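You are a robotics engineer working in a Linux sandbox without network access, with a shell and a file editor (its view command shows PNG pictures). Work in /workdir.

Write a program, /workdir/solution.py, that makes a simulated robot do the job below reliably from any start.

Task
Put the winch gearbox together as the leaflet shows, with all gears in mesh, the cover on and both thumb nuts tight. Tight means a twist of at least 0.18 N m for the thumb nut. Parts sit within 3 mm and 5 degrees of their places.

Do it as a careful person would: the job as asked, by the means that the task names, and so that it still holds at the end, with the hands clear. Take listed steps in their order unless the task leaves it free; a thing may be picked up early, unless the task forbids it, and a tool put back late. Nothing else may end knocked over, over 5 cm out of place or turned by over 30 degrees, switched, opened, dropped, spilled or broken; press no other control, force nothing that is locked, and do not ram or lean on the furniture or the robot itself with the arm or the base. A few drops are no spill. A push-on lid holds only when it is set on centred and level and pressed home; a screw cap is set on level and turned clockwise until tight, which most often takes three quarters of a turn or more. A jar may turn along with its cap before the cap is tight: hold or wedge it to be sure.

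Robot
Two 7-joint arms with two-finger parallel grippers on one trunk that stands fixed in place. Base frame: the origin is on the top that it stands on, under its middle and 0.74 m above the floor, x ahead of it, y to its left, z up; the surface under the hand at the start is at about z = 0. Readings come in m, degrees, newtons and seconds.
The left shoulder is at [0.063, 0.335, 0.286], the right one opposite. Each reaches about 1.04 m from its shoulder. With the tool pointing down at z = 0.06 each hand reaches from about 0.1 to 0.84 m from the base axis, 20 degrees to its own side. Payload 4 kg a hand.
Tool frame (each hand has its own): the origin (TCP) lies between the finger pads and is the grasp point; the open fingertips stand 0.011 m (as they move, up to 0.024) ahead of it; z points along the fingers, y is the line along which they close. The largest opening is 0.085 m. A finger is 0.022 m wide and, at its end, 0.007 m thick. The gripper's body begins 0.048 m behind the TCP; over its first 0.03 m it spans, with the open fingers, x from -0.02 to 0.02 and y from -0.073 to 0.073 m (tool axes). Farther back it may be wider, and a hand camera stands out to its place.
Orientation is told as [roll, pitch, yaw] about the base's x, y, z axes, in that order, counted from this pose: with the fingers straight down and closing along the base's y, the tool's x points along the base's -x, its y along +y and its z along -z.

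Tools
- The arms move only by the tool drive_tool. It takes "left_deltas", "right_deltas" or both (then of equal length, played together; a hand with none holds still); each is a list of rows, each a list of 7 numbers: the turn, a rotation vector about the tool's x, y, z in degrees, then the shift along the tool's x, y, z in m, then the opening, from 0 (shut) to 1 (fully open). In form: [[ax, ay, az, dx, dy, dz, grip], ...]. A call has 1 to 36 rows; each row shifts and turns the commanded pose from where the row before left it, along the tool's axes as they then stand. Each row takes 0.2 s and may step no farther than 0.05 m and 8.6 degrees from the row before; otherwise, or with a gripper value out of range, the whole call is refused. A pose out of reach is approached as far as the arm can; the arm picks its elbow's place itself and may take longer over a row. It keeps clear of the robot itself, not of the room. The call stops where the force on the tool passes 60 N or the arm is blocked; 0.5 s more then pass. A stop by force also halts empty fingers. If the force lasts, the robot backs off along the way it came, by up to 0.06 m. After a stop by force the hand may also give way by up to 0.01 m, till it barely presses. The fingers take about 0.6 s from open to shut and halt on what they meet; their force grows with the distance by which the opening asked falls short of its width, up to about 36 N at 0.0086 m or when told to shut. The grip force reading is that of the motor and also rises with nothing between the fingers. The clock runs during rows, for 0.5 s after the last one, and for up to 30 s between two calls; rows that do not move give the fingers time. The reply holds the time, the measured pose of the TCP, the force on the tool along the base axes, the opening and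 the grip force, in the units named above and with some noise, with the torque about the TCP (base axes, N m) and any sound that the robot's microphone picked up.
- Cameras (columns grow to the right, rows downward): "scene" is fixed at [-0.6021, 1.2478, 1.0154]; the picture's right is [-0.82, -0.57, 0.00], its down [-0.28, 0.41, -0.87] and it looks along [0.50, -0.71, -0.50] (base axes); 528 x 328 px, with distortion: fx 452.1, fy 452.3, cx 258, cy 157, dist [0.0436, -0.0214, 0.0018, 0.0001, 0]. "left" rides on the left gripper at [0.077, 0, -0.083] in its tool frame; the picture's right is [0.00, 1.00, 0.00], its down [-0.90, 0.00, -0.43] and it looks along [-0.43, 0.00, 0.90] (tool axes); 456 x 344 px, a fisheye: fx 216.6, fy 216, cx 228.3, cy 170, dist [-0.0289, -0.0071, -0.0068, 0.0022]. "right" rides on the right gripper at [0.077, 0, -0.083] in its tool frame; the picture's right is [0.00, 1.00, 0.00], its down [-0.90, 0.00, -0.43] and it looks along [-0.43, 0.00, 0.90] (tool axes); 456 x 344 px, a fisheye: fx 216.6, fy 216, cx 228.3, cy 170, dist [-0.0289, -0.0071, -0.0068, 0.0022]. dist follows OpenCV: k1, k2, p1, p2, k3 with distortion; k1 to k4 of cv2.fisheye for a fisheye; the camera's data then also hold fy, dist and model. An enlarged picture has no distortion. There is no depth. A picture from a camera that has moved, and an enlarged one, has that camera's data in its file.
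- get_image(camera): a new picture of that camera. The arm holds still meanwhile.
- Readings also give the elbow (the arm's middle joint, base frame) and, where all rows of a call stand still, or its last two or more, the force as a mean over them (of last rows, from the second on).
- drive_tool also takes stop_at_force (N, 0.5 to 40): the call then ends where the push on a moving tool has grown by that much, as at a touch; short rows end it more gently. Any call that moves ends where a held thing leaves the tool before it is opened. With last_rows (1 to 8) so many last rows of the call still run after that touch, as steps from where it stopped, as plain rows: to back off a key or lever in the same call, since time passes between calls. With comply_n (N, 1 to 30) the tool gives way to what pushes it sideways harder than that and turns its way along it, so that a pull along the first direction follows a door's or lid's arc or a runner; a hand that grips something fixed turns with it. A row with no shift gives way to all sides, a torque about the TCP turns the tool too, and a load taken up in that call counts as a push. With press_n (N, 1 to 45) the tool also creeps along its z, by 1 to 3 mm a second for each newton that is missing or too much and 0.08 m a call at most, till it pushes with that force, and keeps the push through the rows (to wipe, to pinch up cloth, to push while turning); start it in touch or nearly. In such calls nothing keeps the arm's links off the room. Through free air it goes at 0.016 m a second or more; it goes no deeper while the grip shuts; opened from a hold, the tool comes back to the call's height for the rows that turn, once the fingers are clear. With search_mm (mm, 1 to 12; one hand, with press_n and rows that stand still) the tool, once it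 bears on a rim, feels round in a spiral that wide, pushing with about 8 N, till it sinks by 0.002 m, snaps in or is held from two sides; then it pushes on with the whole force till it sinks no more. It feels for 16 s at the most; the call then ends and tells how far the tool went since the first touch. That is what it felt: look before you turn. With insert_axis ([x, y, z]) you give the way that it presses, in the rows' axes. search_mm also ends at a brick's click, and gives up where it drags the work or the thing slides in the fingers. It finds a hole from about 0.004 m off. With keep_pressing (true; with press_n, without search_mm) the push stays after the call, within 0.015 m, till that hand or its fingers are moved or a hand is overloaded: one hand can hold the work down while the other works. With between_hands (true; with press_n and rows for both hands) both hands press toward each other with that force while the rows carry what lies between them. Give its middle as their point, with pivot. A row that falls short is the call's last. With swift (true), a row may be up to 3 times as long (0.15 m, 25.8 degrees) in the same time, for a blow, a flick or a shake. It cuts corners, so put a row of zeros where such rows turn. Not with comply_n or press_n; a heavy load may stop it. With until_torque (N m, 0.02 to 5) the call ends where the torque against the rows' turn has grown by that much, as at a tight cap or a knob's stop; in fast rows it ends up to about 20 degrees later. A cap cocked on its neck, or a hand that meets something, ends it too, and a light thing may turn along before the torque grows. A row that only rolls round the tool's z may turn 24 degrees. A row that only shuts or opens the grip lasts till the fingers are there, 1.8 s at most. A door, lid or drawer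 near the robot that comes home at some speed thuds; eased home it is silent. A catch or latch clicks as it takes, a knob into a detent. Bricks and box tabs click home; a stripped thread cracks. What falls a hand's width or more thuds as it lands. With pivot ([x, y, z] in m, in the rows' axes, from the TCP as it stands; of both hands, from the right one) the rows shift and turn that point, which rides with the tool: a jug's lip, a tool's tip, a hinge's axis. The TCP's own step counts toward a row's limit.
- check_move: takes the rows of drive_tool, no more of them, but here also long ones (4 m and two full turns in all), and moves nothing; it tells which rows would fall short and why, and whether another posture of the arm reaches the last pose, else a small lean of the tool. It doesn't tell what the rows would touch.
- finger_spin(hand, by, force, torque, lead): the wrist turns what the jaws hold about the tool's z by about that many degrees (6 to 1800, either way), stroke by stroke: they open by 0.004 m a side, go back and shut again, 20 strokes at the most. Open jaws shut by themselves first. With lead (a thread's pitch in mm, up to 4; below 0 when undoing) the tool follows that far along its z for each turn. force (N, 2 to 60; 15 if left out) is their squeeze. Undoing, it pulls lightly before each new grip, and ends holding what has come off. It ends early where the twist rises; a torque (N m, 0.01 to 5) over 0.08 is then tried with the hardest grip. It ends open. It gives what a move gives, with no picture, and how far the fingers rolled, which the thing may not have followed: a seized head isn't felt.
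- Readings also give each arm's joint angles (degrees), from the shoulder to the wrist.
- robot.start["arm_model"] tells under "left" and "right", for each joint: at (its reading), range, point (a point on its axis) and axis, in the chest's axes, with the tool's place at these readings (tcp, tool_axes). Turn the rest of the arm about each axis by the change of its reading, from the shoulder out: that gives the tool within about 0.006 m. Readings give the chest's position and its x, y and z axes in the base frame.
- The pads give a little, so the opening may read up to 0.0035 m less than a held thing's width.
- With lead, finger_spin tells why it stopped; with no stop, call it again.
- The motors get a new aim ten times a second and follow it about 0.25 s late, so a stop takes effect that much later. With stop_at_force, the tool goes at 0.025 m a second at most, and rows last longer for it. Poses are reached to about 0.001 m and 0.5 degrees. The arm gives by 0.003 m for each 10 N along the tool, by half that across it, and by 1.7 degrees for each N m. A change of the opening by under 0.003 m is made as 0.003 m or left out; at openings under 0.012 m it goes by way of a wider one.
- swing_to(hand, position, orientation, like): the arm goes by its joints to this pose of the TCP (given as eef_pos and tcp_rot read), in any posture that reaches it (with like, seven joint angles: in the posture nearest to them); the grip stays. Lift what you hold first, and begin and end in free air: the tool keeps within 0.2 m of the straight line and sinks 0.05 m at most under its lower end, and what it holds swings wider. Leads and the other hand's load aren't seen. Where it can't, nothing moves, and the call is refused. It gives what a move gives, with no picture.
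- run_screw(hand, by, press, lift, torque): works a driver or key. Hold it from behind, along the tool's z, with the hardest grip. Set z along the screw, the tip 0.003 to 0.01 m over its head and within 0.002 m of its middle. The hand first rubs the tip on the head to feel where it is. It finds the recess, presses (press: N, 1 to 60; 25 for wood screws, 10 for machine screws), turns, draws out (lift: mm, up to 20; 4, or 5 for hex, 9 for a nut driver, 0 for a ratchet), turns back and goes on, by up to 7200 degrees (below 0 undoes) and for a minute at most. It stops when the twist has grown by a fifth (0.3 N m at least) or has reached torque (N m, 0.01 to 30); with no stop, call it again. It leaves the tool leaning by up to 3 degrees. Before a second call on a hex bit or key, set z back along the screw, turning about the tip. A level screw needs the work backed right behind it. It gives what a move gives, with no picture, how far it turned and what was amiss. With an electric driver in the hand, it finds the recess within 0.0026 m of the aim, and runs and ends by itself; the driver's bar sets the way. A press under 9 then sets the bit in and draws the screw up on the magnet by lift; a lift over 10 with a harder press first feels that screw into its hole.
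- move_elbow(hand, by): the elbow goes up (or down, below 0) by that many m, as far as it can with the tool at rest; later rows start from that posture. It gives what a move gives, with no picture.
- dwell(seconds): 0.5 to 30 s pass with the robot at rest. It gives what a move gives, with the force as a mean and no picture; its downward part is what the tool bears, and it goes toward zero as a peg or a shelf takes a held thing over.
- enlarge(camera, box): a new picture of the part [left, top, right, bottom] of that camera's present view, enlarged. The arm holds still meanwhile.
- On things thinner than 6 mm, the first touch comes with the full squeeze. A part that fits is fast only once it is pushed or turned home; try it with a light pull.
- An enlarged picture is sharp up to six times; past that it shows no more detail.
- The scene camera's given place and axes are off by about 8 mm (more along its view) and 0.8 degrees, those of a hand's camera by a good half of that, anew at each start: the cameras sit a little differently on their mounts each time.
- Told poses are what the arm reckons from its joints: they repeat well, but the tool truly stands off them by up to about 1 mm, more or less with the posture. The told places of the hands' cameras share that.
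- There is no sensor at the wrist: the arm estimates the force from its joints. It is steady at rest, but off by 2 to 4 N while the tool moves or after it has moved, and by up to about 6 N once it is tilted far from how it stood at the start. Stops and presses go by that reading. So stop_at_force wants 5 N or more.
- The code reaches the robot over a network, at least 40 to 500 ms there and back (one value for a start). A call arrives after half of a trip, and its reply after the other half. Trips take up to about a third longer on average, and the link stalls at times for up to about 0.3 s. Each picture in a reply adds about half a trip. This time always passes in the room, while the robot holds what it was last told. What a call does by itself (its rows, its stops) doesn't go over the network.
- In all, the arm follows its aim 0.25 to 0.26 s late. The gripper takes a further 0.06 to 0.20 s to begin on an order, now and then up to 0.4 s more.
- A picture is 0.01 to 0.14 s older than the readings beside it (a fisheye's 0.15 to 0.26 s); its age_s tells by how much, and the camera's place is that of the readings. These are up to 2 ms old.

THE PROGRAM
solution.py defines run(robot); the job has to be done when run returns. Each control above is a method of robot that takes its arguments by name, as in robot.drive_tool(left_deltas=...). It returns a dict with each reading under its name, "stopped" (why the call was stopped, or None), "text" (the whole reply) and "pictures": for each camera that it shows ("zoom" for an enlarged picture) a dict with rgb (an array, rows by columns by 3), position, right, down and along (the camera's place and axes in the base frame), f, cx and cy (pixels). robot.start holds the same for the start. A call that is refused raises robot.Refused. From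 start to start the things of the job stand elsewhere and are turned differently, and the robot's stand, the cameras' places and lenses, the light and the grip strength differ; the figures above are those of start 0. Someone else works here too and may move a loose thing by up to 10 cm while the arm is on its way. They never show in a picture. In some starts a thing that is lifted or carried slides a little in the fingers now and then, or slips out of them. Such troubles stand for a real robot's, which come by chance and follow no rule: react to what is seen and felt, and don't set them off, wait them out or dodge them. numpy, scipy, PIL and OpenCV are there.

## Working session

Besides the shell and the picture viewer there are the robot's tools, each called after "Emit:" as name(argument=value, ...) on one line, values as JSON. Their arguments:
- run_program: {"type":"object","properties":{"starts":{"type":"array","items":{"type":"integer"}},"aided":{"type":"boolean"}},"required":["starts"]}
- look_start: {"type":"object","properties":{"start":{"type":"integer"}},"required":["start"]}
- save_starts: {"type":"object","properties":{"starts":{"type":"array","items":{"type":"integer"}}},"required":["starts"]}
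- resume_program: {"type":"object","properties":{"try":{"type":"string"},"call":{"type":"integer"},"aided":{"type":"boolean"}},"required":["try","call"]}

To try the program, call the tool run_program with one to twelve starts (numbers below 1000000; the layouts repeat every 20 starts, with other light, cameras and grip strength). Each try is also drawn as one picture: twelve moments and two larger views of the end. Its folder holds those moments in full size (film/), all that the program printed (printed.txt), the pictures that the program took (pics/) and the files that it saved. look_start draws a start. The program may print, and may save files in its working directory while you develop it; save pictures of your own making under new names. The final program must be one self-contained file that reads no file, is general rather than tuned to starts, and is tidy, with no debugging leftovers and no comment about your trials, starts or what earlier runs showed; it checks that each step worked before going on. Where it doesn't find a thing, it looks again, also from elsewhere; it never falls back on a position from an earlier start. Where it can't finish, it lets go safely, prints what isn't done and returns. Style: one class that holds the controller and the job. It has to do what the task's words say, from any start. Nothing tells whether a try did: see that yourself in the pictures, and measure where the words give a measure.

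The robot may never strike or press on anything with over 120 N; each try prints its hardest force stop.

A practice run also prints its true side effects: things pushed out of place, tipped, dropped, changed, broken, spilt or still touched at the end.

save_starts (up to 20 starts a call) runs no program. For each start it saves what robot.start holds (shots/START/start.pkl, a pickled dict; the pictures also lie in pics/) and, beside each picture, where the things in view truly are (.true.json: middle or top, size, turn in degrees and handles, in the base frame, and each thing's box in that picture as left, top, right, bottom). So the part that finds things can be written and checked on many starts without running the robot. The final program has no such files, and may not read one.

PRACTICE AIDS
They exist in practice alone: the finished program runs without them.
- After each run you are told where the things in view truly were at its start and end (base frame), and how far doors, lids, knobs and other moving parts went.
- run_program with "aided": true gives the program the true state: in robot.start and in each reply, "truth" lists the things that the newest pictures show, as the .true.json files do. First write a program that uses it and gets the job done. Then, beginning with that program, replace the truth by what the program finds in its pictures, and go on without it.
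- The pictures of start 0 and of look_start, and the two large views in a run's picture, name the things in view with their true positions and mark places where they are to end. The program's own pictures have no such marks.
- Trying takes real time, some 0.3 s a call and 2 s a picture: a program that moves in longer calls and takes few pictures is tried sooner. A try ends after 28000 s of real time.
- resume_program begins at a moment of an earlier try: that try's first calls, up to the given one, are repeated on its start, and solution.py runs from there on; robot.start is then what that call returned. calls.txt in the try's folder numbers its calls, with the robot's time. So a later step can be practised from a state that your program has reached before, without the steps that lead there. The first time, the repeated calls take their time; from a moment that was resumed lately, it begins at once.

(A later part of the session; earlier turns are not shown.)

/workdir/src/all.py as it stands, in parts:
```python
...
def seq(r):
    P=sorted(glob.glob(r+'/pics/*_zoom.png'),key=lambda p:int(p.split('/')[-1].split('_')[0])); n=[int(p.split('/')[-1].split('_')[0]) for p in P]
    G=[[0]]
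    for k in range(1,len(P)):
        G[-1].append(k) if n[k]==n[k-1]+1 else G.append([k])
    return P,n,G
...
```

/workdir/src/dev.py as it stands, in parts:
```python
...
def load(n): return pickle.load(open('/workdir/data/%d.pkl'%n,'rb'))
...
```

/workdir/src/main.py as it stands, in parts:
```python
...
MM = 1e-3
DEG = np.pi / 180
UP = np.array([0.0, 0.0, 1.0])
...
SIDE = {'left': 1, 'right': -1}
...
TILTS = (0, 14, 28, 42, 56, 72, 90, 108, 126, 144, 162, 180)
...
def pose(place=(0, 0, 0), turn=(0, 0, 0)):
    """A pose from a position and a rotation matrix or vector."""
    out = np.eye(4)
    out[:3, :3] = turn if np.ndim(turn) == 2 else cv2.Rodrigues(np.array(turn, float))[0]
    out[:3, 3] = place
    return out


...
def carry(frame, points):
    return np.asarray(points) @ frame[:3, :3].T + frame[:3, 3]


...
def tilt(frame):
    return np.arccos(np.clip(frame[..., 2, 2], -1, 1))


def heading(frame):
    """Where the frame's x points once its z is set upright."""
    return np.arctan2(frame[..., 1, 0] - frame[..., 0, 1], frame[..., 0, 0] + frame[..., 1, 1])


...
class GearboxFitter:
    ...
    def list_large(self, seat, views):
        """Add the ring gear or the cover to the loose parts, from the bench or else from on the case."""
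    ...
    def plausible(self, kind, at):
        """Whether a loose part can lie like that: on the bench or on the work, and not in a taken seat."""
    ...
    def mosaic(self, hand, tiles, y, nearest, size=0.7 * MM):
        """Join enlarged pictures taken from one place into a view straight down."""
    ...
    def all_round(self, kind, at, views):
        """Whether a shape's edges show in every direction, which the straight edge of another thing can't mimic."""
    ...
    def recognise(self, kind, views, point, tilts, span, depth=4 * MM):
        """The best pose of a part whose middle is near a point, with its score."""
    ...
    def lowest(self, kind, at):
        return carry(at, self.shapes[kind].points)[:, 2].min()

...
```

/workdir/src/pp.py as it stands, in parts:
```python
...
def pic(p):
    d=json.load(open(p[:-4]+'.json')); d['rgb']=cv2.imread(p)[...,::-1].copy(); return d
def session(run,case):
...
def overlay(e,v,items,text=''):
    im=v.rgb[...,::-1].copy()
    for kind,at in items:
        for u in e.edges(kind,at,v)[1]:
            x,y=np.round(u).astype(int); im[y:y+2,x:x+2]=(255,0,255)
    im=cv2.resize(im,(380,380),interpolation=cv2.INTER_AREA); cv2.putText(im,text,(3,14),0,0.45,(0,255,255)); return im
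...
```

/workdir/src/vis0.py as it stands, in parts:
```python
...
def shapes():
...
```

View /workdir/tmp/sheet.png

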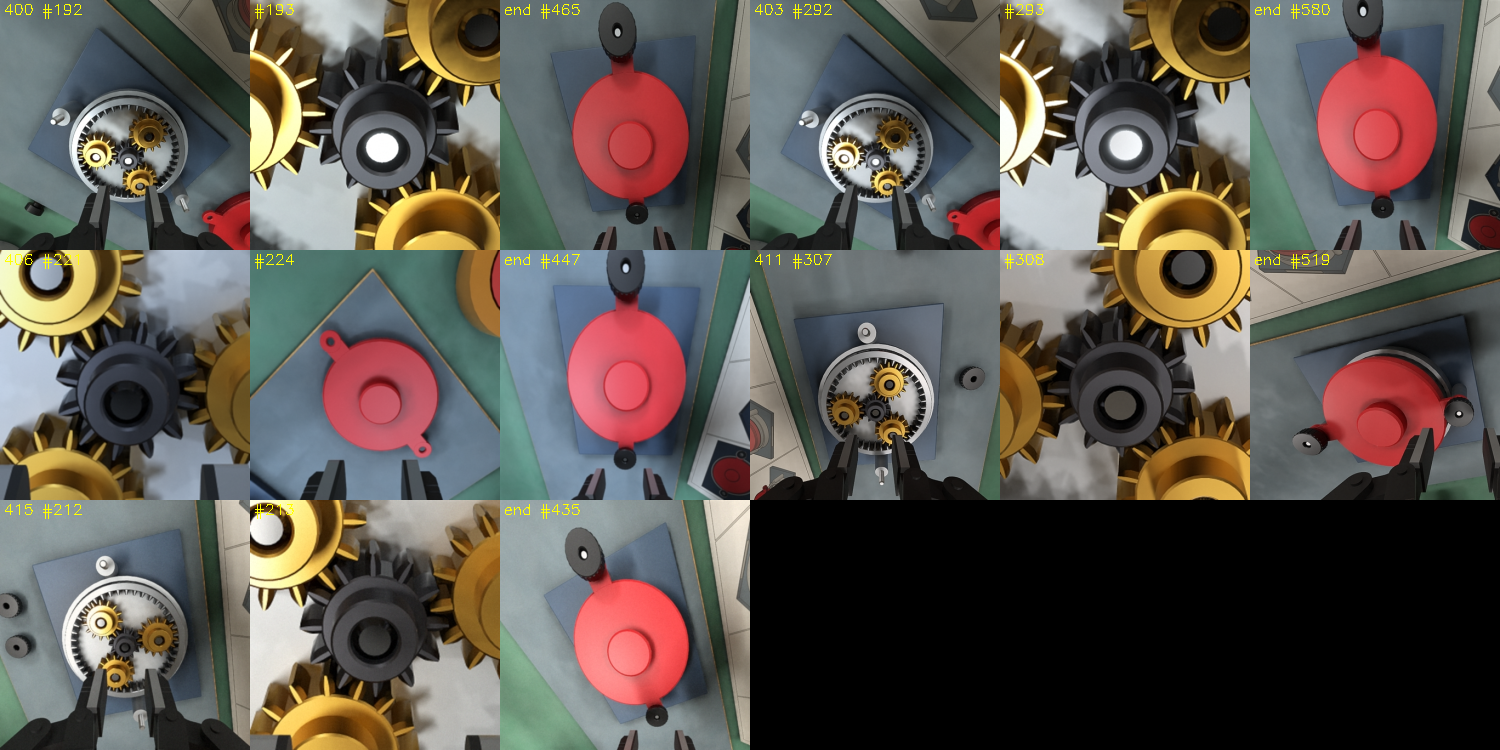

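View /workdir/tmp/o.png

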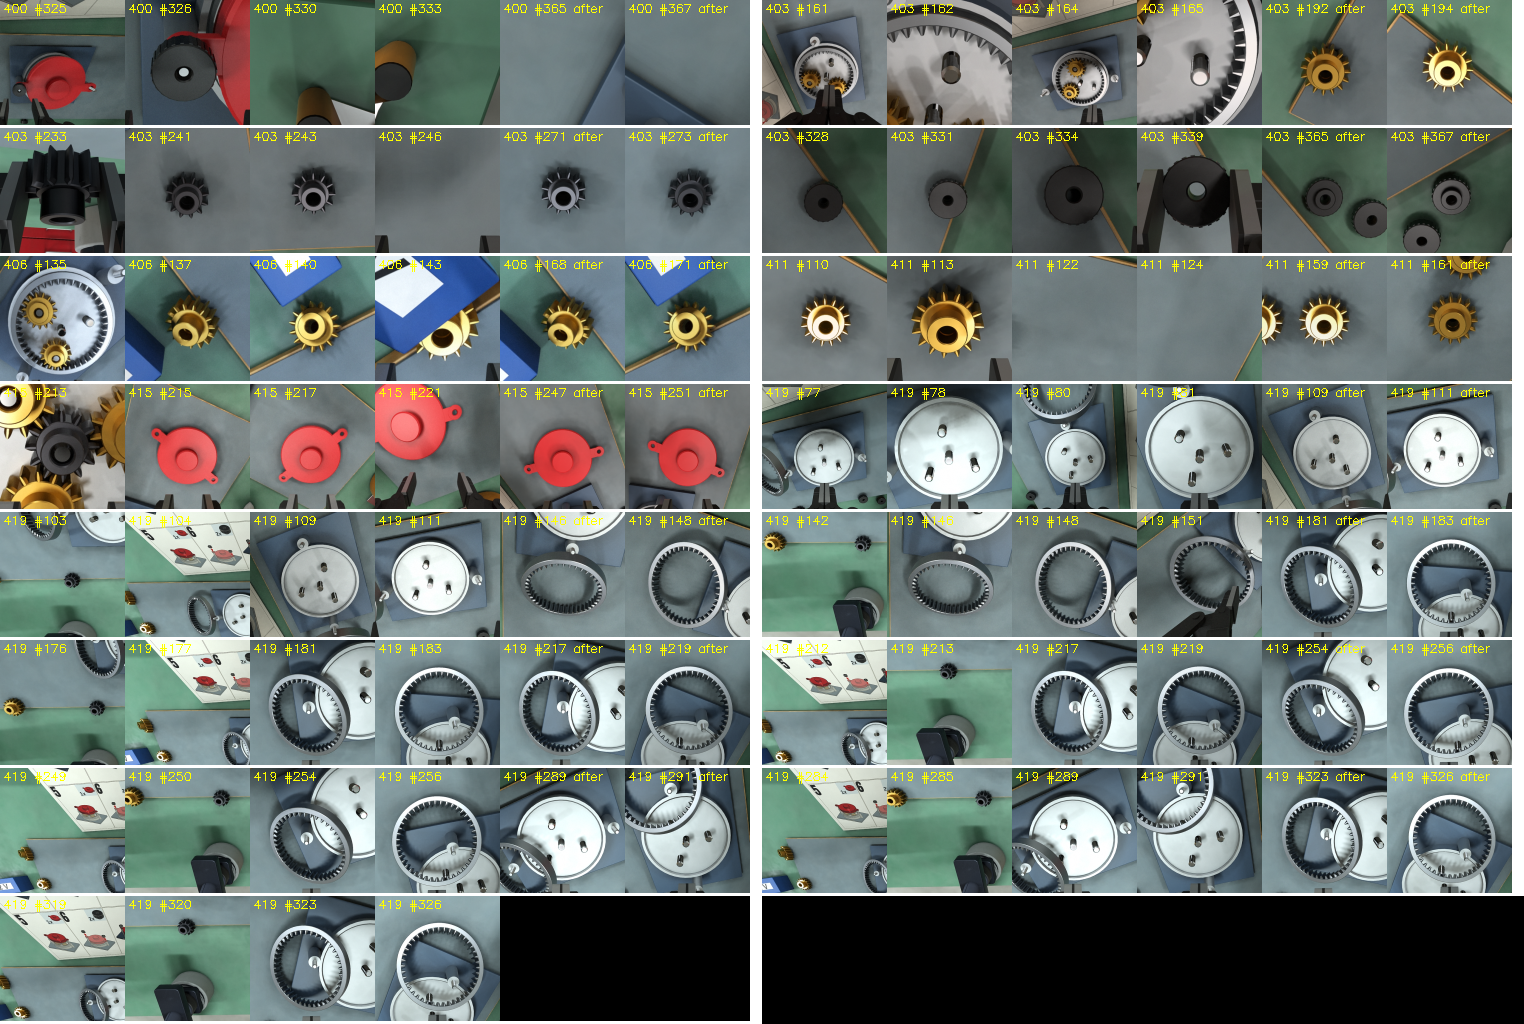

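```bash
cd /workdir; for d in runs/0{1,2,3}*; do echo $(basename $d) $(stat -c %y $d/solution.py 2>/dev/null | cut -c6-19) $(stat -c %y $d/film.png 2>/dev/null| cut -c6-19) $(wc -l < $d/calls.txt); done | awk '{k=substr($1,1,3); n[k]++; if(!(k in f)){f[k]=$0}; l[k]=$0} END{for(k in n) print k,n[k],f[k],"|",l[k]}' | sort; cat src/pp.py; cat src/p7ray.py; sed -n 140,190p runs/032_start419/calls.txt | cut -c1-150
```

```text
010 1 010_start1 12-28 09:29:54 01-01 00:00:00 127 | 010_start1 12-28 09:29:54 01-01 00:00:00 127
011 1 011_start1 12-28 09:52:35 01-01 00:00:00 138 | 011_start1 12-28 09:52:35 01-01 00:00:00 138
012 1 012_start1 12-28 10:12:59 01-01 00:00:00 144 | 012_start1 12-28 10:12:59 01-01 00:00:00 144
013 3 013_start20 12-28 10:40:50 01-01 00:00:00 16 | 013_start38 12-28 10:40:50 01-01 00:00:00 46
014 1 014_start1 12-28 10:47:09 01-01 00:00:00 160 | 014_start1 12-28 10:47:09 01-01 00:00:00 160
015 12 015_start20 12-28 11:15:45 01-01 00:00:00 40 | 015_start31 12-28 11:14:57 01-01 00:00:00 42
016 7 016_start32 12-28 11:21:25 01-01 00:00:00 40 | 016_start39 12-28 11:21:56 01-01 00:00:00 42
017 4 017_start20 12-28 12:11:58 01-01 00:00:00 2 | 017_start29 12-28 12:11:58 01-01 00:00:00 2
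018 2 018_start21 12-28 12:13:40 01-01 00:00:00 916 | 018_start29 12-28 12:13:44 01-01 00:00:00 514
019 12 019_start40 12-28 15:30:32 01-01 00:00:00 444 | 019_start59 12-28 15:30:33 01-01 00:00:00 413
020 3 020_start51 12-28 18:01:19 01-01 00:00:00 68 | 020_start59 12-28 18:01:21 01-01 00:00:00 67
021 12 021_start59 12-28 18:12:58 01-01 00:00:00 400 | 021_start78 12-28 18:14:03 01-01 00:00:00 533
022 1 022_start66 12-28 20:07:03 01-01 00:00:00 325 | 022_start66 12-28 20:07:03 01-01 00:00:00 325
023 1 023_start66 12-28 21:09:56 01-01 00:00:00 319 | 023_start66 12-28 21:09:56 01-01 00:00:00 319
024 12 024_start81 12-28 22:36:00 01-01 00:00:00 828 | 024_start98 12-28 22:37:57 01-01 00:00:00 614
025 12 025_start100 12-29 02:26:13 01-01 00:00:00 433 | 025_start138 12-29 02:27:39 01-01 00:00:00 571
026 2 026_start116 12-29 07:25:43 01-01 00:00:00 76 | 026_start138 12-29 07:25:44 01-01 00:00:00 71
027 12 027_start200 12-29 07:34:53 01-01 00:00:00 416 | 027_start211 12-29 07:35:30 01-01 00:00:00 478
028 12 028_start212 12-29 09:41:40 01-01 00:00:00 354 | 028_start238 12-29 09:41:43 01-01 00:00:00 447
029 1 029_start219 12-29 14:23:02 01-01 00:00:00 88 | 029_start219 12-29 14:23:02 01-01 00:00:00 88
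030 12 030_start300 12-29 14:54:11 01-01 00:00:00 565 | 030_start319 12-29 14:55:53 01-01 00:00:00 376
031 12 031_start311 12-29 16:59:48 01-01 00:00:00 417 | 031_start339 12-29 17:00:24 01-01 00:00:00 460
032 6 032_start400 12-29 19:21:20 01-01 00:00:00 418 | 032_start419 12-29 19:21:21 01-01 00:00:00 316
# offline work on the pictures of a run of the plain program
import os; os.environ['OPENBLAS_NUM_THREADS']='1'
import sys, json, glob, pickle
exec(compile(open('/workdir/src/main.py').read(),'main','exec'))
from all import seq
def pic(p):
    d=json.load(open(p[:-4]+'.json')); d['rgb']=cv2.imread(p)[...,::-1].copy(); return d
def session(run,case):
    r='/workdir/runs/'+run; start=pickle.load(open(glob.glob('/workdir/shots/*/start.pkl')[0],'rb'))
    e=GearboxFitter(Record(start=start)); P,n,G=seq(r); at=dict(zip(n,P))
    cal=n[16:24]; fix=e.fixing['left']
    def view(k,hand,gap=0.036):
        d=pic(at[k]); v=e.view(hand,e.told(d),np.log(d['rgb'].astype(np.float32)+20),d['f'],(d['cx'],d['cy'])); v.rgb=d['rgb']; return v
    e.use=e.look_over=lambda *a:None
    for hand,ks in (('left',cal[:4]),('right',cal[4:])):
        it=iter(ks); e.look=lambda *a:view(next(it),hand); e.case=pose((*case,BOARD),UP*-90*DEG) @ spin(np.pi/2*int(os.environ.get('Q',1)))
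        ok=e.calibrate(hand); print(hand,ok,np.round(e.mount[hand][:3,3]*1e3,1),np.round(e.case[:3,3],4),heading(e.case)/DEG)
    return e,view,n
def dress(e):
    case=e.shapes['case']
    for seat in e.seats[:6]:
        shape=e.shapes[seat.kind]; seat.at=pose(seat.place,UP*np.pi/2*(seat.kind=='cover'))
        if seat.kind=='cover':
            case.points=np.vstack([case.points,carry(seat.at,shape.points)]); case.tangents=np.vstack([case.tangents,shape.tangents@seat.at[:3,:3].T])
        s=shape.solids.copy(); s[:,:2]=carry(seat.at,s[:,:3]*[1,1,0])[:,:2]; s[:,4:]+=seat.place[2]; case.solids=np.vstack([case.solids,s])
def overlay(e,v,items,text=''):
    im=v.rgb[...,::-1].copy()
    for kind,at in items:
        for u in e.edges(kind,at,v)[1]:
            x,y=np.round(u).astype(int); im[y:y+2,x:x+2]=(255,0,255)
    im=cv2.resize(im,(380,380),interpolation=cv2.INTER_AREA); cv2.putText(im,text,(3,14),0,0.45,(0,255,255)); return im
def inspect(e,view,hand,ks,seat):
    shape,views,out=e.shapes['nut'],[],[]
    for a,b in ks:
        v=view(a,hand); v.blockers.append((e.case@pose(seat.place),shape.solids))
        at,s=e.best('case',[e.case@spin(x*DEG) for x in (-3,0,3)],[v],0.01,LEVEL); e.case=at if s>0.42 else e.case
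        views.append(view(b,hand)); views[-1].blockers.append((e.case,e.shapes['case'].solids))
        at,score=e.best('nut',[e.case@pose(seat.place)],views,(2*MM,8*MM),[2*MM]*3+[2*DEG]*2+[5*DEG])
        rel=np.linalg.inv(e.case)@at; t='%d case %.2f off %s tilt %.1f s %.2f'%(b,s,np.round((rel[:3,3]-seat.place)*1e3,1),tilt(rel)/DEG,score); print(t)
        out.append(overlay(e,views[-1],[('nut',at)],t[3:]))
    return out
import numpy as np
def ray(e,d,hand):
    c=e.told(d)@e.mount[hand]; h,w=d['rgb'].shape[:2]; r=c[:3,:3]@[(w/2-d['cx'])/d['f'],(h/2-d['cy'])/d['f'],1]
    return c[:3,3],r/np.linalg.norm(r)
140 248.1 s drive_tool
141 248.4 s enlarge
142 249.0 s enlarge
143 249.6 s enlarge
144 250.1 s enlarge
145 250.7 s enlarge
146 251.2 s enlarge
147 251.8 s enlarge
148 252.4 s enlarge
149 255.8 s drive_tool
150 267.7 s drive_tool
151 268.1 s enlarge
152 272.2 s drive_tool
153 272.6 s enlarge
154 277.4 s drive_tool
155 280.3 s drive_tool
156 280.7 s enlarge
157 281.3 s enlarge
158 281.8 s enlarge
159 282.4 s enlarge
160 283.0 s enlarge
161 283.6 s enlarge
162 284.1 s enlarge
163 284.7 s enlarge
164 285.3 s enlarge
165 285.8 s enlarge
166 286.4 s enlarge
167 286.9 s enlarge
168 290.0 s drive_tool
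169 293.7 s drive_tool
170 294.1 s enlarge
171 294.6 s enlarge
172 295.2 s enlarge
173 295.8 s enlarge
174 296.4 s enlarge
175 297.0 s enlarge
176 297.6 s enlarge
177 298.1 s enlarge
178 298.7 s enlarge
179 299.3 s enlarge
180 299.9 s enlarge
181 300.4 s enlarge
182 303.5 s drive_tool
183 314.7 s drive_tool
184 315.1 s enlarge
185 319.2 s drive_tool
186 319.6 s enlarge
187 324.6 s drive_tool
188 327.8 s swing_to
189 331.0 s drive_tool
190 331.4 s enlarge
```

```bash
cd /workdir/src; cat > p18.py <<'E'
from pp import *
import time
os.environ['Q']='1'
e,view,n=session('032_start419',(0.342,-0.15)); e.board=pose((0.312,-0.15,0),UP*heading(e.case))
P,n,G=seq('/workdir/runs/032_start419'); at=dict(zip(n,P))
print(n)
def mos(ks,hand):
    T=[pic(at[k]) for k in ks]
    y=SIDE[hand]*0.26
    y=np.mean([t['position'][1] for t in T])
    return e.mosaic(hand,T,y,0.03 if len(ks)==8 else -0.06)
high=[k for k in n if json.load(open(at[k][:-4]+'.json'))['position'][2]>0.5]
groups=[]
for k in high:
    if groups and k-groups[-1][-1]==1: groups[-1].append(k)
    else: groups.append([k])
print([(g[0],g[-1],len(g)) for g in groups])
pickle.dump((e.mount,e.case,groups),open('/workdir/tmp/s419.pkl','wb'))
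for a,b in zip(groups[::2],groups[1::2]):
    if a[0]<150: continue
    V=[mos(a,'left'),mos(b,'right')]
    e.loose=[]; t=time.time(); e.list_large(e.seats[0],V)
    for p in e.loose: print(a[0],'listed',np.round(carry(p.at,e.shapes['ring'].middle),3),'tilt %.0f score %.2f'%(tilt(p.at)/DEG,p.score),'%.1fs'%(time.time()-t))
    nxt=[k for k in n if k>b[-1]][:2]
    if e.loose and len(nxt)==2:
        mid=carry(e.loose[0].at,e.shapes['ring'].middle)
        for hand in SIDE:
            W=[view(k,hand) for k in nxt]
            for tilts,span in (((0,7,14,21),(0.018,0.018)),(TILTS[2:4],(0.018,0.018)),((14,28,42),(0.024,0.048))):
                t=time.time(); f,s=e.recognise('ring',W,mid,tilts,span)
                print('  ',nxt,hand,tilts,span,'%.2f tilt %.0f'%(s,tilt(f)/DEG),np.round(carry(f,e.shapes['ring'].middle),3),'low %.1f'%(e.lowest('ring',f)/MM),e.plausible('ring',f),e.all_round('ring',f,W),'%.1fs'%(time.time()-t),flush=True)
E
timeout 300 python3 p18.py
```

```text
left True [ 2.   5.  -3.9] [ 0.3426 -0.1497  0.012 ] -0.16499089682299917
right True [ 1.9 -0.1 -5.8] [ 0.3418 -0.1515  0.012 ] -0.08421178911247602
[11, 12, 13, 14, 16, 17, 18, 19, 23, 24, 25, 27, 28, 29, 30, 31, 36, 38, 41, 43, 47, 50, 52, 55, 58, 60, 64, 69, 73, 74, 77, 78, 80, 81, 85, 86, 87, 88, 89, 90, 91, 93, 97, 98, 99, 100, 101, 102, 103, 104, 109, 111, 115, 116, 117, 118, 119, 120, 121, 122, 123, 124, 125, 127, 130, 131, 132, 134, 135, 136, 137, 138, 139, 140, 141, 142, 146, 148, 151, 159, 160, 161, 162, 163, 164, 165, 166, 169, 170, 171, 173, 174, 175, 176, 177, 181, 183, 186, 187, 188, 190, 191, 192, 193, 194, 195, 196, 197, 198, 201, 202, 203, 204, 205, 206, 208, 209, 210, 211, 212, 213, 217, 219, 223, 225, 226, 227, 228, 229, 230, 231, 232, 233, 234, 235, 238, 239, 240, 241, 242, 243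, 244, 245, 247, 248, 249, 250, 254, 256, 259, 260, 261, 262, 263, 264, 265, 266, 267, 268, 269, 270, 274, 275, 276, 277, 278, 279, 280, 281, 282, 283, 284, 285, 289, 291, 294, 295, 296, 297, 298, 299, 300, 301, 302, 303, 304, 305, 309, 310, 311, 312, 313, 314, 315, 316, 317, 318, 319, 320, 323, 326, 330, 331, 332, 333, 334, 335, 336, 337, 338, 339, 340, 341, 345, 346, 347, 348, 349, 350, 351, 352, 353, 354, 355, 356]
[(11, 14, 4), (16, 19, 4), (23, 25, 3), (27, 31, 5), (85, 91, 7), (93, 93, 1), (97, 104, 8), (115, 125, 11), (127, 127, 1), (130, 132, 3), (134, 142, 9), (159, 166, 8), (169, 171, 3), (173, 177, 5), (186, 188, 3), (190, 198, 9), (201, 206, 6), (208, 213, 6), (223, 223, 1), (225, 235, 11), (238, 245, 8), (247, 250, 4), (259, 270, 12), (274, 285, 12), (294, 305, 12), (309, 320, 12), (330, 341, 12), (345, 356, 12)]
169 listed [ 0.289 -0.399  0.021] tilt 9 score 0.36 1.0s
   [181, 183] left (0, 7, 14, 21) (0.018, 0.018) 0.00 tilt 0 [ 0.267 -0.421  0.005] low -3.2 False False 0.0s
   [181, 183] left (28, 42) (0.018, 0.018) 0.00 tilt 28 [ 0.267 -0.421  0.005] low -31.1 False False 0.0s
   [181, 183] left (14, 28, 42) (0.024, 0.048) 0.00 tilt 14 [ 0.261 -0.427 -0.027] low -49.8 False False 0.1s
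   [181, 183] right (0, 7, 14, 21) (0.018, 0.018) 0.00 tilt 0 [ 0.267 -0.421  0.005] low -3.2 False False 0.0s
   [181, 183] right (28, 42) (0.018, 0.018) 0.00 tilt 28 [ 0.267 -0.421  0.005] low -31.1 False False 0.0s
   [181, 183] right (14, 28, 42) (0.024, 0.048) 0.00 tilt 14 [ 0.261 -0.427 -0.027] low -49.8 False False 0.1s
186 listed [ 0.323 -0.079  0.037] tilt 9 score 0.59 0.6s
   [201, 202] left (0, 7, 14, 21) (0.018, 0.018) 0.00 tilt 0 [ 0.301 -0.101  0.021] low 13.1 True False 0.1s
   [201, 202] left (28, 42) (0.018, 0.018) 0.00 tilt 28 [ 0.301 -0.101  0.021] low -14.9 False False 0.0s
   [201, 202] left (14, 28, 42) (0.024, 0.048) 0.00 tilt 14 [ 0.295 -0.107 -0.011] low -33.6 False False 0.1s
   [201, 202] right (0, 7, 14, 21) (0.018, 0.018) 0.00 tilt 0 [ 0.301 -0.101  0.021] low 13.1 True False 0.1s
   [201, 202] right (28, 42) (0.018, 0.018) 0.00 tilt 28 [ 0.301 -0.101  0.021] low -14.9 False False 0.0s
   [201, 202] right (14, 28, 42) (0.024, 0.048) 0.00 tilt 14 [ 0.295 -0.107 -0.011] low -33.6 False False 0.1s
201 listed [ 0.289 -0.399  0.025] tilt 6 score 0.33 1.1s
   [217, 219] left (0, 7, 14, 21) (0.018, 0.018) 0.00 tilt 0 [ 0.267 -0.421  0.009] low 1.4 False False 0.1s
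   [217, 219] left (28, 42) (0.018, 0.018) 0.00 tilt 28 [ 0.267 -0.421  0.009] low -26.5 False False 0.1s
   [217, 219] left (14, 28, 42) (0.024, 0.048) 0.00 tilt 14 [ 0.261 -0.427 -0.023] low -45.2 False False 0.1s
   [217, 219] right (0, 7, 14, 21) (0.018, 0.018) 0.00 tilt 0 [ 0.267 -0.421  0.009] low 1.4 False False 0.1s
   [217, 219] right (28, 42) (0.018, 0.018) 0.00 tilt 28 [ 0.267 -0.421  0.009] low -26.5 False False 0.1s
   [217, 219] right (14, 28, 42) (0.024, 0.048) 0.00 tilt 14 [ 0.261 -0.427 -0.023] low -45.2 False False 0.1s
223 listed [ 0.323 -0.081  0.022] tilt 2 score 0.37 0.8s
   [238, 239] left (0, 7, 14, 21) (0.018, 0.018) 0.04 tilt 8 [ 0.309 -0.1    0.006] low -10.1 False False 0.1s
   [238, 239] left (28, 42) (0.018, 0.018) 0.05 tilt 28 [ 0.309 -0.102  0.006] low -30.3 False False 0.1s
   [238, 239] left (14, 28, 42) (0.024, 0.048) 0.03 tilt 14 [ 0.295 -0.1   -0.026] low -48.5 False False 0.1s
   [238, 239] right (0, 7, 14, 21) (0.018, 0.018) 0.01 tilt 1 [ 0.309 -0.099  0.006] low -2.9 False False 0.1s
   [238, 239] right (28, 42) (0.018, 0.018) 0.00 tilt 28 [ 0.309 -0.097  0.006] low -30.0 False False 0.1s
   [238, 239] right (14, 28, 42) (0.024, 0.048) 0.03 tilt 13 [ 0.303 -0.106 -0.026] low -48.0 False False 0.1s
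238 listed [ 0.289 -0.399  0.021] tilt 8 score 0.37 1.0s
   [254, 256] left (0, 7, 14, 21) (0.018, 0.018) 0.00 tilt 0 [ 0.267 -0.421  0.005] low -2.4 False False 0.1s
   [254, 256] left (28, 42) (0.018, 0.018) 0.00 tilt 28 [ 0.267 -0.421  0.005] low -30.3 False False 0.1s
   [254, 256] left (14, 28, 42) (0.024, 0.048) 0.00 tilt 14 [ 0.261 -0.427 -0.027] low -49.0 False False 0.1s
   [254, 256] right (0, 7, 14, 21) (0.018, 0.018) 0.00 tilt 0 [ 0.267 -0.421  0.005] low -2.4 False False 0.1s
   [254, 256] right (28, 42) (0.018, 0.018) 0.00 tilt 28 [ 0.267 -0.421  0.005] low -30.3 False False 0.1s
   [254, 256] right (14, 28, 42) (0.024, 0.048) 0.00 tilt 14 [ 0.261 -0.427 -0.027] low -49.0 False False 0.1s
259 listed [ 0.322 -0.074  0.02 ] tilt 3 score 0.37 1.0s
   [289, 291] left (0, 7, 14, 21) (0.018, 0.018) 0.28 tilt 15 [ 0.317 -0.07   0.039] low 15.6 True True 0.1s
   [289, 291] left (28, 42) (0.018, 0.018) 0.23 tilt 28 [ 0.317 -0.077  0.036] low 0.4 False False 0.1s
   [289, 291] left (14, 28, 42) (0.024, 0.048) 0.25 tilt 41 [ 0.315 -0.078  0.059] low 13.3 True True 0.2s
   [289, 291] right (0, 7, 14, 21) (0.018, 0.018) 0.28 tilt 25 [ 0.318 -0.072  0.039] low 5.2 False True 0.1s
   [289, 291] right (28, 42) (0.018, 0.018) 0.21 tilt 29 [ 0.321 -0.076  0.024] low -12.6 False False 0.1s
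   [289, 291] right (14, 28, 42) (0.024, 0.048) 0.37 tilt 27 [ 0.327 -0.071  0.054] low 18.8 True True 0.2s
294 listed [ 0.32  -0.076  0.026] tilt 7 score 0.56 0.8s
   [323, 326] left (0, 7, 14, 21) (0.018, 0.018) 0.20 tilt 13 [ 0.32  -0.072  0.03 ] low 8.8 True False 0.1s
   [323, 326] left (28, 42) (0.018, 0.018) 0.20 tilt 24 [ 0.324 -0.073  0.039] low 6.4 False False 0.1s
   [323, 326] left (14, 28, 42) (0.024, 0.048) 0.21 tilt 14 [ 0.32  -0.072  0.03 ] low 8.5 True False 0.3s
   [323, 326] right (0, 7, 14, 21) (0.018, 0.018) 0.24 tilt 3 [ 0.32  -0.071  0.021] low 9.7 True False 0.1s
   [323, 326] right (28, 42) (0.018, 0.018) 0.28 tilt 25 [ 0.318 -0.073  0.04 ] low 7.3 False True 0.1s
   [323, 326] right (14, 28, 42) (0.024, 0.048) 0.22 tilt 14 [ 0.325 -0.071  0.017] low -5.2 False True 0.3s
330 listed [ 0.32  -0.074  0.023] tilt 3 score 0.38 1.0s
```

```bash
cd /workdir/src; cat > p19.py <<'E'
from pp import *
import time
os.environ['Q']='1'
e,view,n=session('032_start419',(0.342,-0.15)); e.board=pose((0.312,-0.15,0),UP*heading(e.case))
P,n,G=seq('/workdir/runs/032_start419'); at=dict(zip(n,P))
D={k:json.load(open(at[k][:-4]+'.json')) for k in n}
groups=[]
for k in n:
    if D[k]['position'][2]<0.5: continue
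    if groups and np.linalg.norm(np.subtract(D[k]['position'],D[groups[-1][-1]]['position']))<0.01: groups[-1].append(k)
    else: groups.append([k])
print([(g[0],g[-1],len(g)) for g in groups])
def mos(ks,hand):
    T=[pic(at[k]) for k in ks]
    return e.mosaic(hand,T,np.mean([t['position'][1] for t in T]),0.03 if len(ks)==8 else -0.06)
out=[]
for a,b in zip(groups[::2],groups[1::2]):
    if a[0]<80: continue
    V=[mos(a,'left'),mos(b,'right')]
    e.loose=[]; t=time.time(); e.list_large(e.seats[0],V)
    for p in e.loose: print(a[0],'listed',np.round(carry(p.at,e.shapes['ring'].middle),3),'tilt %.0f score %.2f'%(tilt(p.at)/DEG,p.score),'%.1fs'%(time.time()-t))
    nxt=[k for k in n if k>b[-1]][:2]
    if e.loose and len(nxt)==2:
        mid=carry(e.loose[0].at,e.shapes['ring'].middle)
        for hand in SIDE:
            W=[view(k,hand) for k in nxt]; R=[]
            for rise in (0,0.012,0.024,0.036):
                f,s=e.recognise('ring',W,mid+rise*UP,(7,14,21,28,35,42),(0.018,0.008)); R.append((s,f))
                print('  ',nxt,hand,rise,'%.2f tilt %.0f'%(s,tilt(f)/DEG),np.round(carry(f,e.shapes['ring'].middle),3),'low %.1f'%(e.lowest('ring',f)/MM),e.plausible('ring',f),e.all_round('ring',f,W),flush=True)
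            s,f=max(R,key=lambda r:r[0])
            if hand=='right': out+=[overlay(e,w,[('ring',f)],'%d %.2f'%(nxt[0],s)) for w in W]
while len(out)%4: out.append(out[0]*0)
cv2.imwrite('/workdir/tmp/o.png',np.vstack([np.hstack(out[k:k+4]) for k in range(0,len(out),4)]))
E
timeout 300 python3 p19.py
```

```text
left True [ 2.   5.  -3.9] [ 0.3426 -0.1497  0.012 ] -0.16499089682299917
right True [ 1.9 -0.1 -5.8] [ 0.3418 -0.1515  0.012 ] -0.08421178911247602
[(11, 19, 8), (23, 31, 8), (85, 93, 8), (97, 104, 8), (115, 127, 12), (130, 142, 12), (159, 166, 8), (169, 177, 8), (186, 198, 12), (201, 213, 12), (223, 235, 12), (238, 250, 12), (259, 270, 12), (274, 285, 12), (294, 305, 12), (309, 320, 12), (330, 341, 12), (345, 356, 12)]
85 listed [ 0.344 -0.161  0.061] tilt 8 score 0.41 0.8s
   [109, 111] left 0 0.25 tilt 0 [ 0.346 -0.155  0.05 ] low 42.2 True True
   [109, 111] left 0.012 0.27 tilt 4 [ 0.353 -0.153  0.063] low 51.1 True True
   [109, 111] left 0.024 0.20 tilt 10 [ 0.359 -0.153  0.073] low 54.4 True False
   [109, 111] left 0.036 0.14 tilt 42 [ 0.328 -0.178  0.089] low 41.8 True False
   [109, 111] right 0 0.20 tilt 26 [ 0.355 -0.153  0.052] low 18.0 True False
   [109, 111] right 0.012 0.19 tilt 29 [ 0.363 -0.157  0.066] low 30.2 True False
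   [109, 111] right 0.024 0.17 tilt 13 [ 0.364 -0.156  0.076] low 54.5 True False
   [109, 111] right 0.036 0.14 tilt 43 [ 0.338 -0.172  0.101] low 52.7 True False
115 listed [ 0.346 -0.016  0.032] tilt 3 score 0.38 0.9s
   [146, 148] left 0 0.28 tilt 30 [ 0.343 -0.011  0.038] low 0.7 False True
   [146, 148] left 0.012 0.75 tilt 30 [ 0.346 -0.013  0.051] low 13.5 True True
   [146, 148] left 0.024 0.74 tilt 30 [ 0.346 -0.013  0.051] low 13.5 True True
   [146, 148] left 0.036 0.74 tilt 30 [ 0.346 -0.013  0.051] low 13.6 True True
   [146, 148] right 0 0.25 tilt 27 [ 0.349 -0.014  0.037] low 1.3 False True
   [146, 148] right 0.012 0.29 tilt 30 [ 0.348 -0.016  0.044] low 6.6 False True
   [146, 148] right 0.024 0.41 tilt 30 [ 0.351 -0.014  0.05 ] low 12.6 True True
   [146, 148] right 0.036 0.42 tilt 31 [ 0.351 -0.014  0.051] low 13.3 True True
159 listed [ 0.32  -0.075  0.023] tilt 4 score 0.37 1.0s
   [181, 183] left 0 0.20 tilt 25 [ 0.326 -0.072  0.031] low -1.5 False False
   [181, 183] left 0.012 0.20 tilt 14 [ 0.322 -0.073  0.037] low 14.5 True False
   [181, 183] left 0.024 0.41 tilt 21 [ 0.318 -0.075  0.049] low 18.9 True True
   [181, 183] left 0.036 0.35 tilt 29 [ 0.319 -0.071  0.055] low 18.6 True True
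   [181, 183] right 0 0.23 tilt 20 [ 0.329 -0.071  0.022] low -6.3 False True
   [181, 183] right 0.012 0.79 tilt 27 [ 0.321 -0.069  0.048] low 13.2 True True
   [181, 183] right 0.024 0.79 tilt 27 [ 0.321 -0.069  0.048] low 13.2 True True
   [181, 183] right 0.036 0.79 tilt 27 [ 0.321 -0.069  0.048] low 13.1 True True
186 listed [ 0.322 -0.077  0.026] tilt 8 score 0.58 0.8s
   [217, 219] left 0 0.21 tilt 14 [ 0.319 -0.072  0.026] low 3.5 False False
   [217, 219] left 0.012 0.20 tilt 12 [ 0.316 -0.075  0.031] low 10.7 True False
   [217, 219] left 0.024 0.39 tilt 25 [ 0.32  -0.071  0.055] low 22.2 True True
   [217, 219] left 0.036 0.38 tilt 29 [ 0.32  -0.071  0.056] low 19.6 True True
   [217, 219] right 0 0.22 tilt 14 [ 0.324 -0.069  0.027] low 4.3 False False
   [217, 219] right 0.012 0.75 tilt 27 [ 0.321 -0.07   0.047] low 12.5 True True
   [217, 219] right 0.024 0.70 tilt 26 [ 0.321 -0.07   0.048] low 14.0 True True
   [217, 219] right 0.036 0.43 tilt 32 [ 0.321 -0.067  0.053] low 14.1 True True
223 listed [ 0.321 -0.075  0.022] tilt 3 score 0.37 1.0s
   [254, 256] left 0 0.21 tilt 17 [ 0.318 -0.069  0.023] low -1.9 False False
   [254, 256] left 0.012 0.16 tilt 28 [ 0.324 -0.071  0.041] low 5.9 False False
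   [254, 256] left 0.024 0.44 tilt 28 [ 0.317 -0.073  0.051] low 14.8 True True
   [254, 256] left 0.036 0.44 tilt 28 [ 0.317 -0.073  0.051] low 14.8 True True
   [254, 256] right 0 0.23 tilt 15 [ 0.321 -0.067  0.016] low -6.7 False True
   [254, 256] right 0.012 0.26 tilt 29 [ 0.317 -0.07   0.04 ] low 4.0 False False
   [254, 256] right 0.024 0.78 tilt 27 [ 0.321 -0.069  0.048] low 13.0 True True
   [254, 256] right 0.036 0.78 tilt 27 [ 0.321 -0.069  0.048] low 12.9 True True
259 listed [ 0.322 -0.074  0.02 ] tilt 3 score 0.37 0.9s
   [289, 291] left 0 0.18 tilt 35 [ 0.332 -0.061  0.033] low -8.3 False False
   [289, 291] left 0.012 0.30 tilt 21 [ 0.312 -0.073  0.042] low 12.8 True True
   [289, 291] left 0.024 0.36 tilt 26 [ 0.315 -0.074  0.045] low 11.2 True True
   [289, 291] left 0.036 0.44 tilt 29 [ 0.316 -0.071  0.062] low 25.3 True True
   [289, 291] right 0 0.26 tilt 13 [ 0.321 -0.069  0.03 ] low 8.1 False True
   [289, 291] right 0.012 0.30 tilt 29 [ 0.318 -0.072  0.04 ] low 3.5 False True
   [289, 291] right 0.024 0.75 tilt 28 [ 0.321 -0.07   0.048] low 12.3 True True
   [289, 291] right 0.036 0.75 tilt 26 [ 0.321 -0.069  0.049] low 15.0 True True
294 listed [ 0.32  -0.076  0.026] tilt 7 score 0.56 0.7s
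   [323, 326] left 0 0.21 tilt 14 [ 0.32  -0.072  0.03 ] low 8.5 True False
   [323, 326] left 0.012 0.21 tilt 11 [ 0.317 -0.074  0.036] low 16.4 True True
   [323, 326] left 0.024 0.34 tilt 28 [ 0.32  -0.071  0.056] low 20.2 True True
   [323, 326] left 0.036 0.32 tilt 31 [ 0.317 -0.067  0.062] low 23.3 True True
   [323, 326] right 0 0.24 tilt 3 [ 0.32  -0.071  0.021] low 9.7 True False
   [323, 326] right 0.012 0.82 tilt 27 [ 0.321 -0.07   0.049] low 13.6 True True
   [323, 326] right 0.024 0.82 tilt 27 [ 0.321 -0.07   0.049] low 13.7 True True
   [323, 326] right 0.036 0.39 tilt 20 [ 0.32  -0.065  0.057] low 28.7 True True
330 listed [ 0.32  -0.074  0.023] tilt 3 score 0.38 0.9s
```

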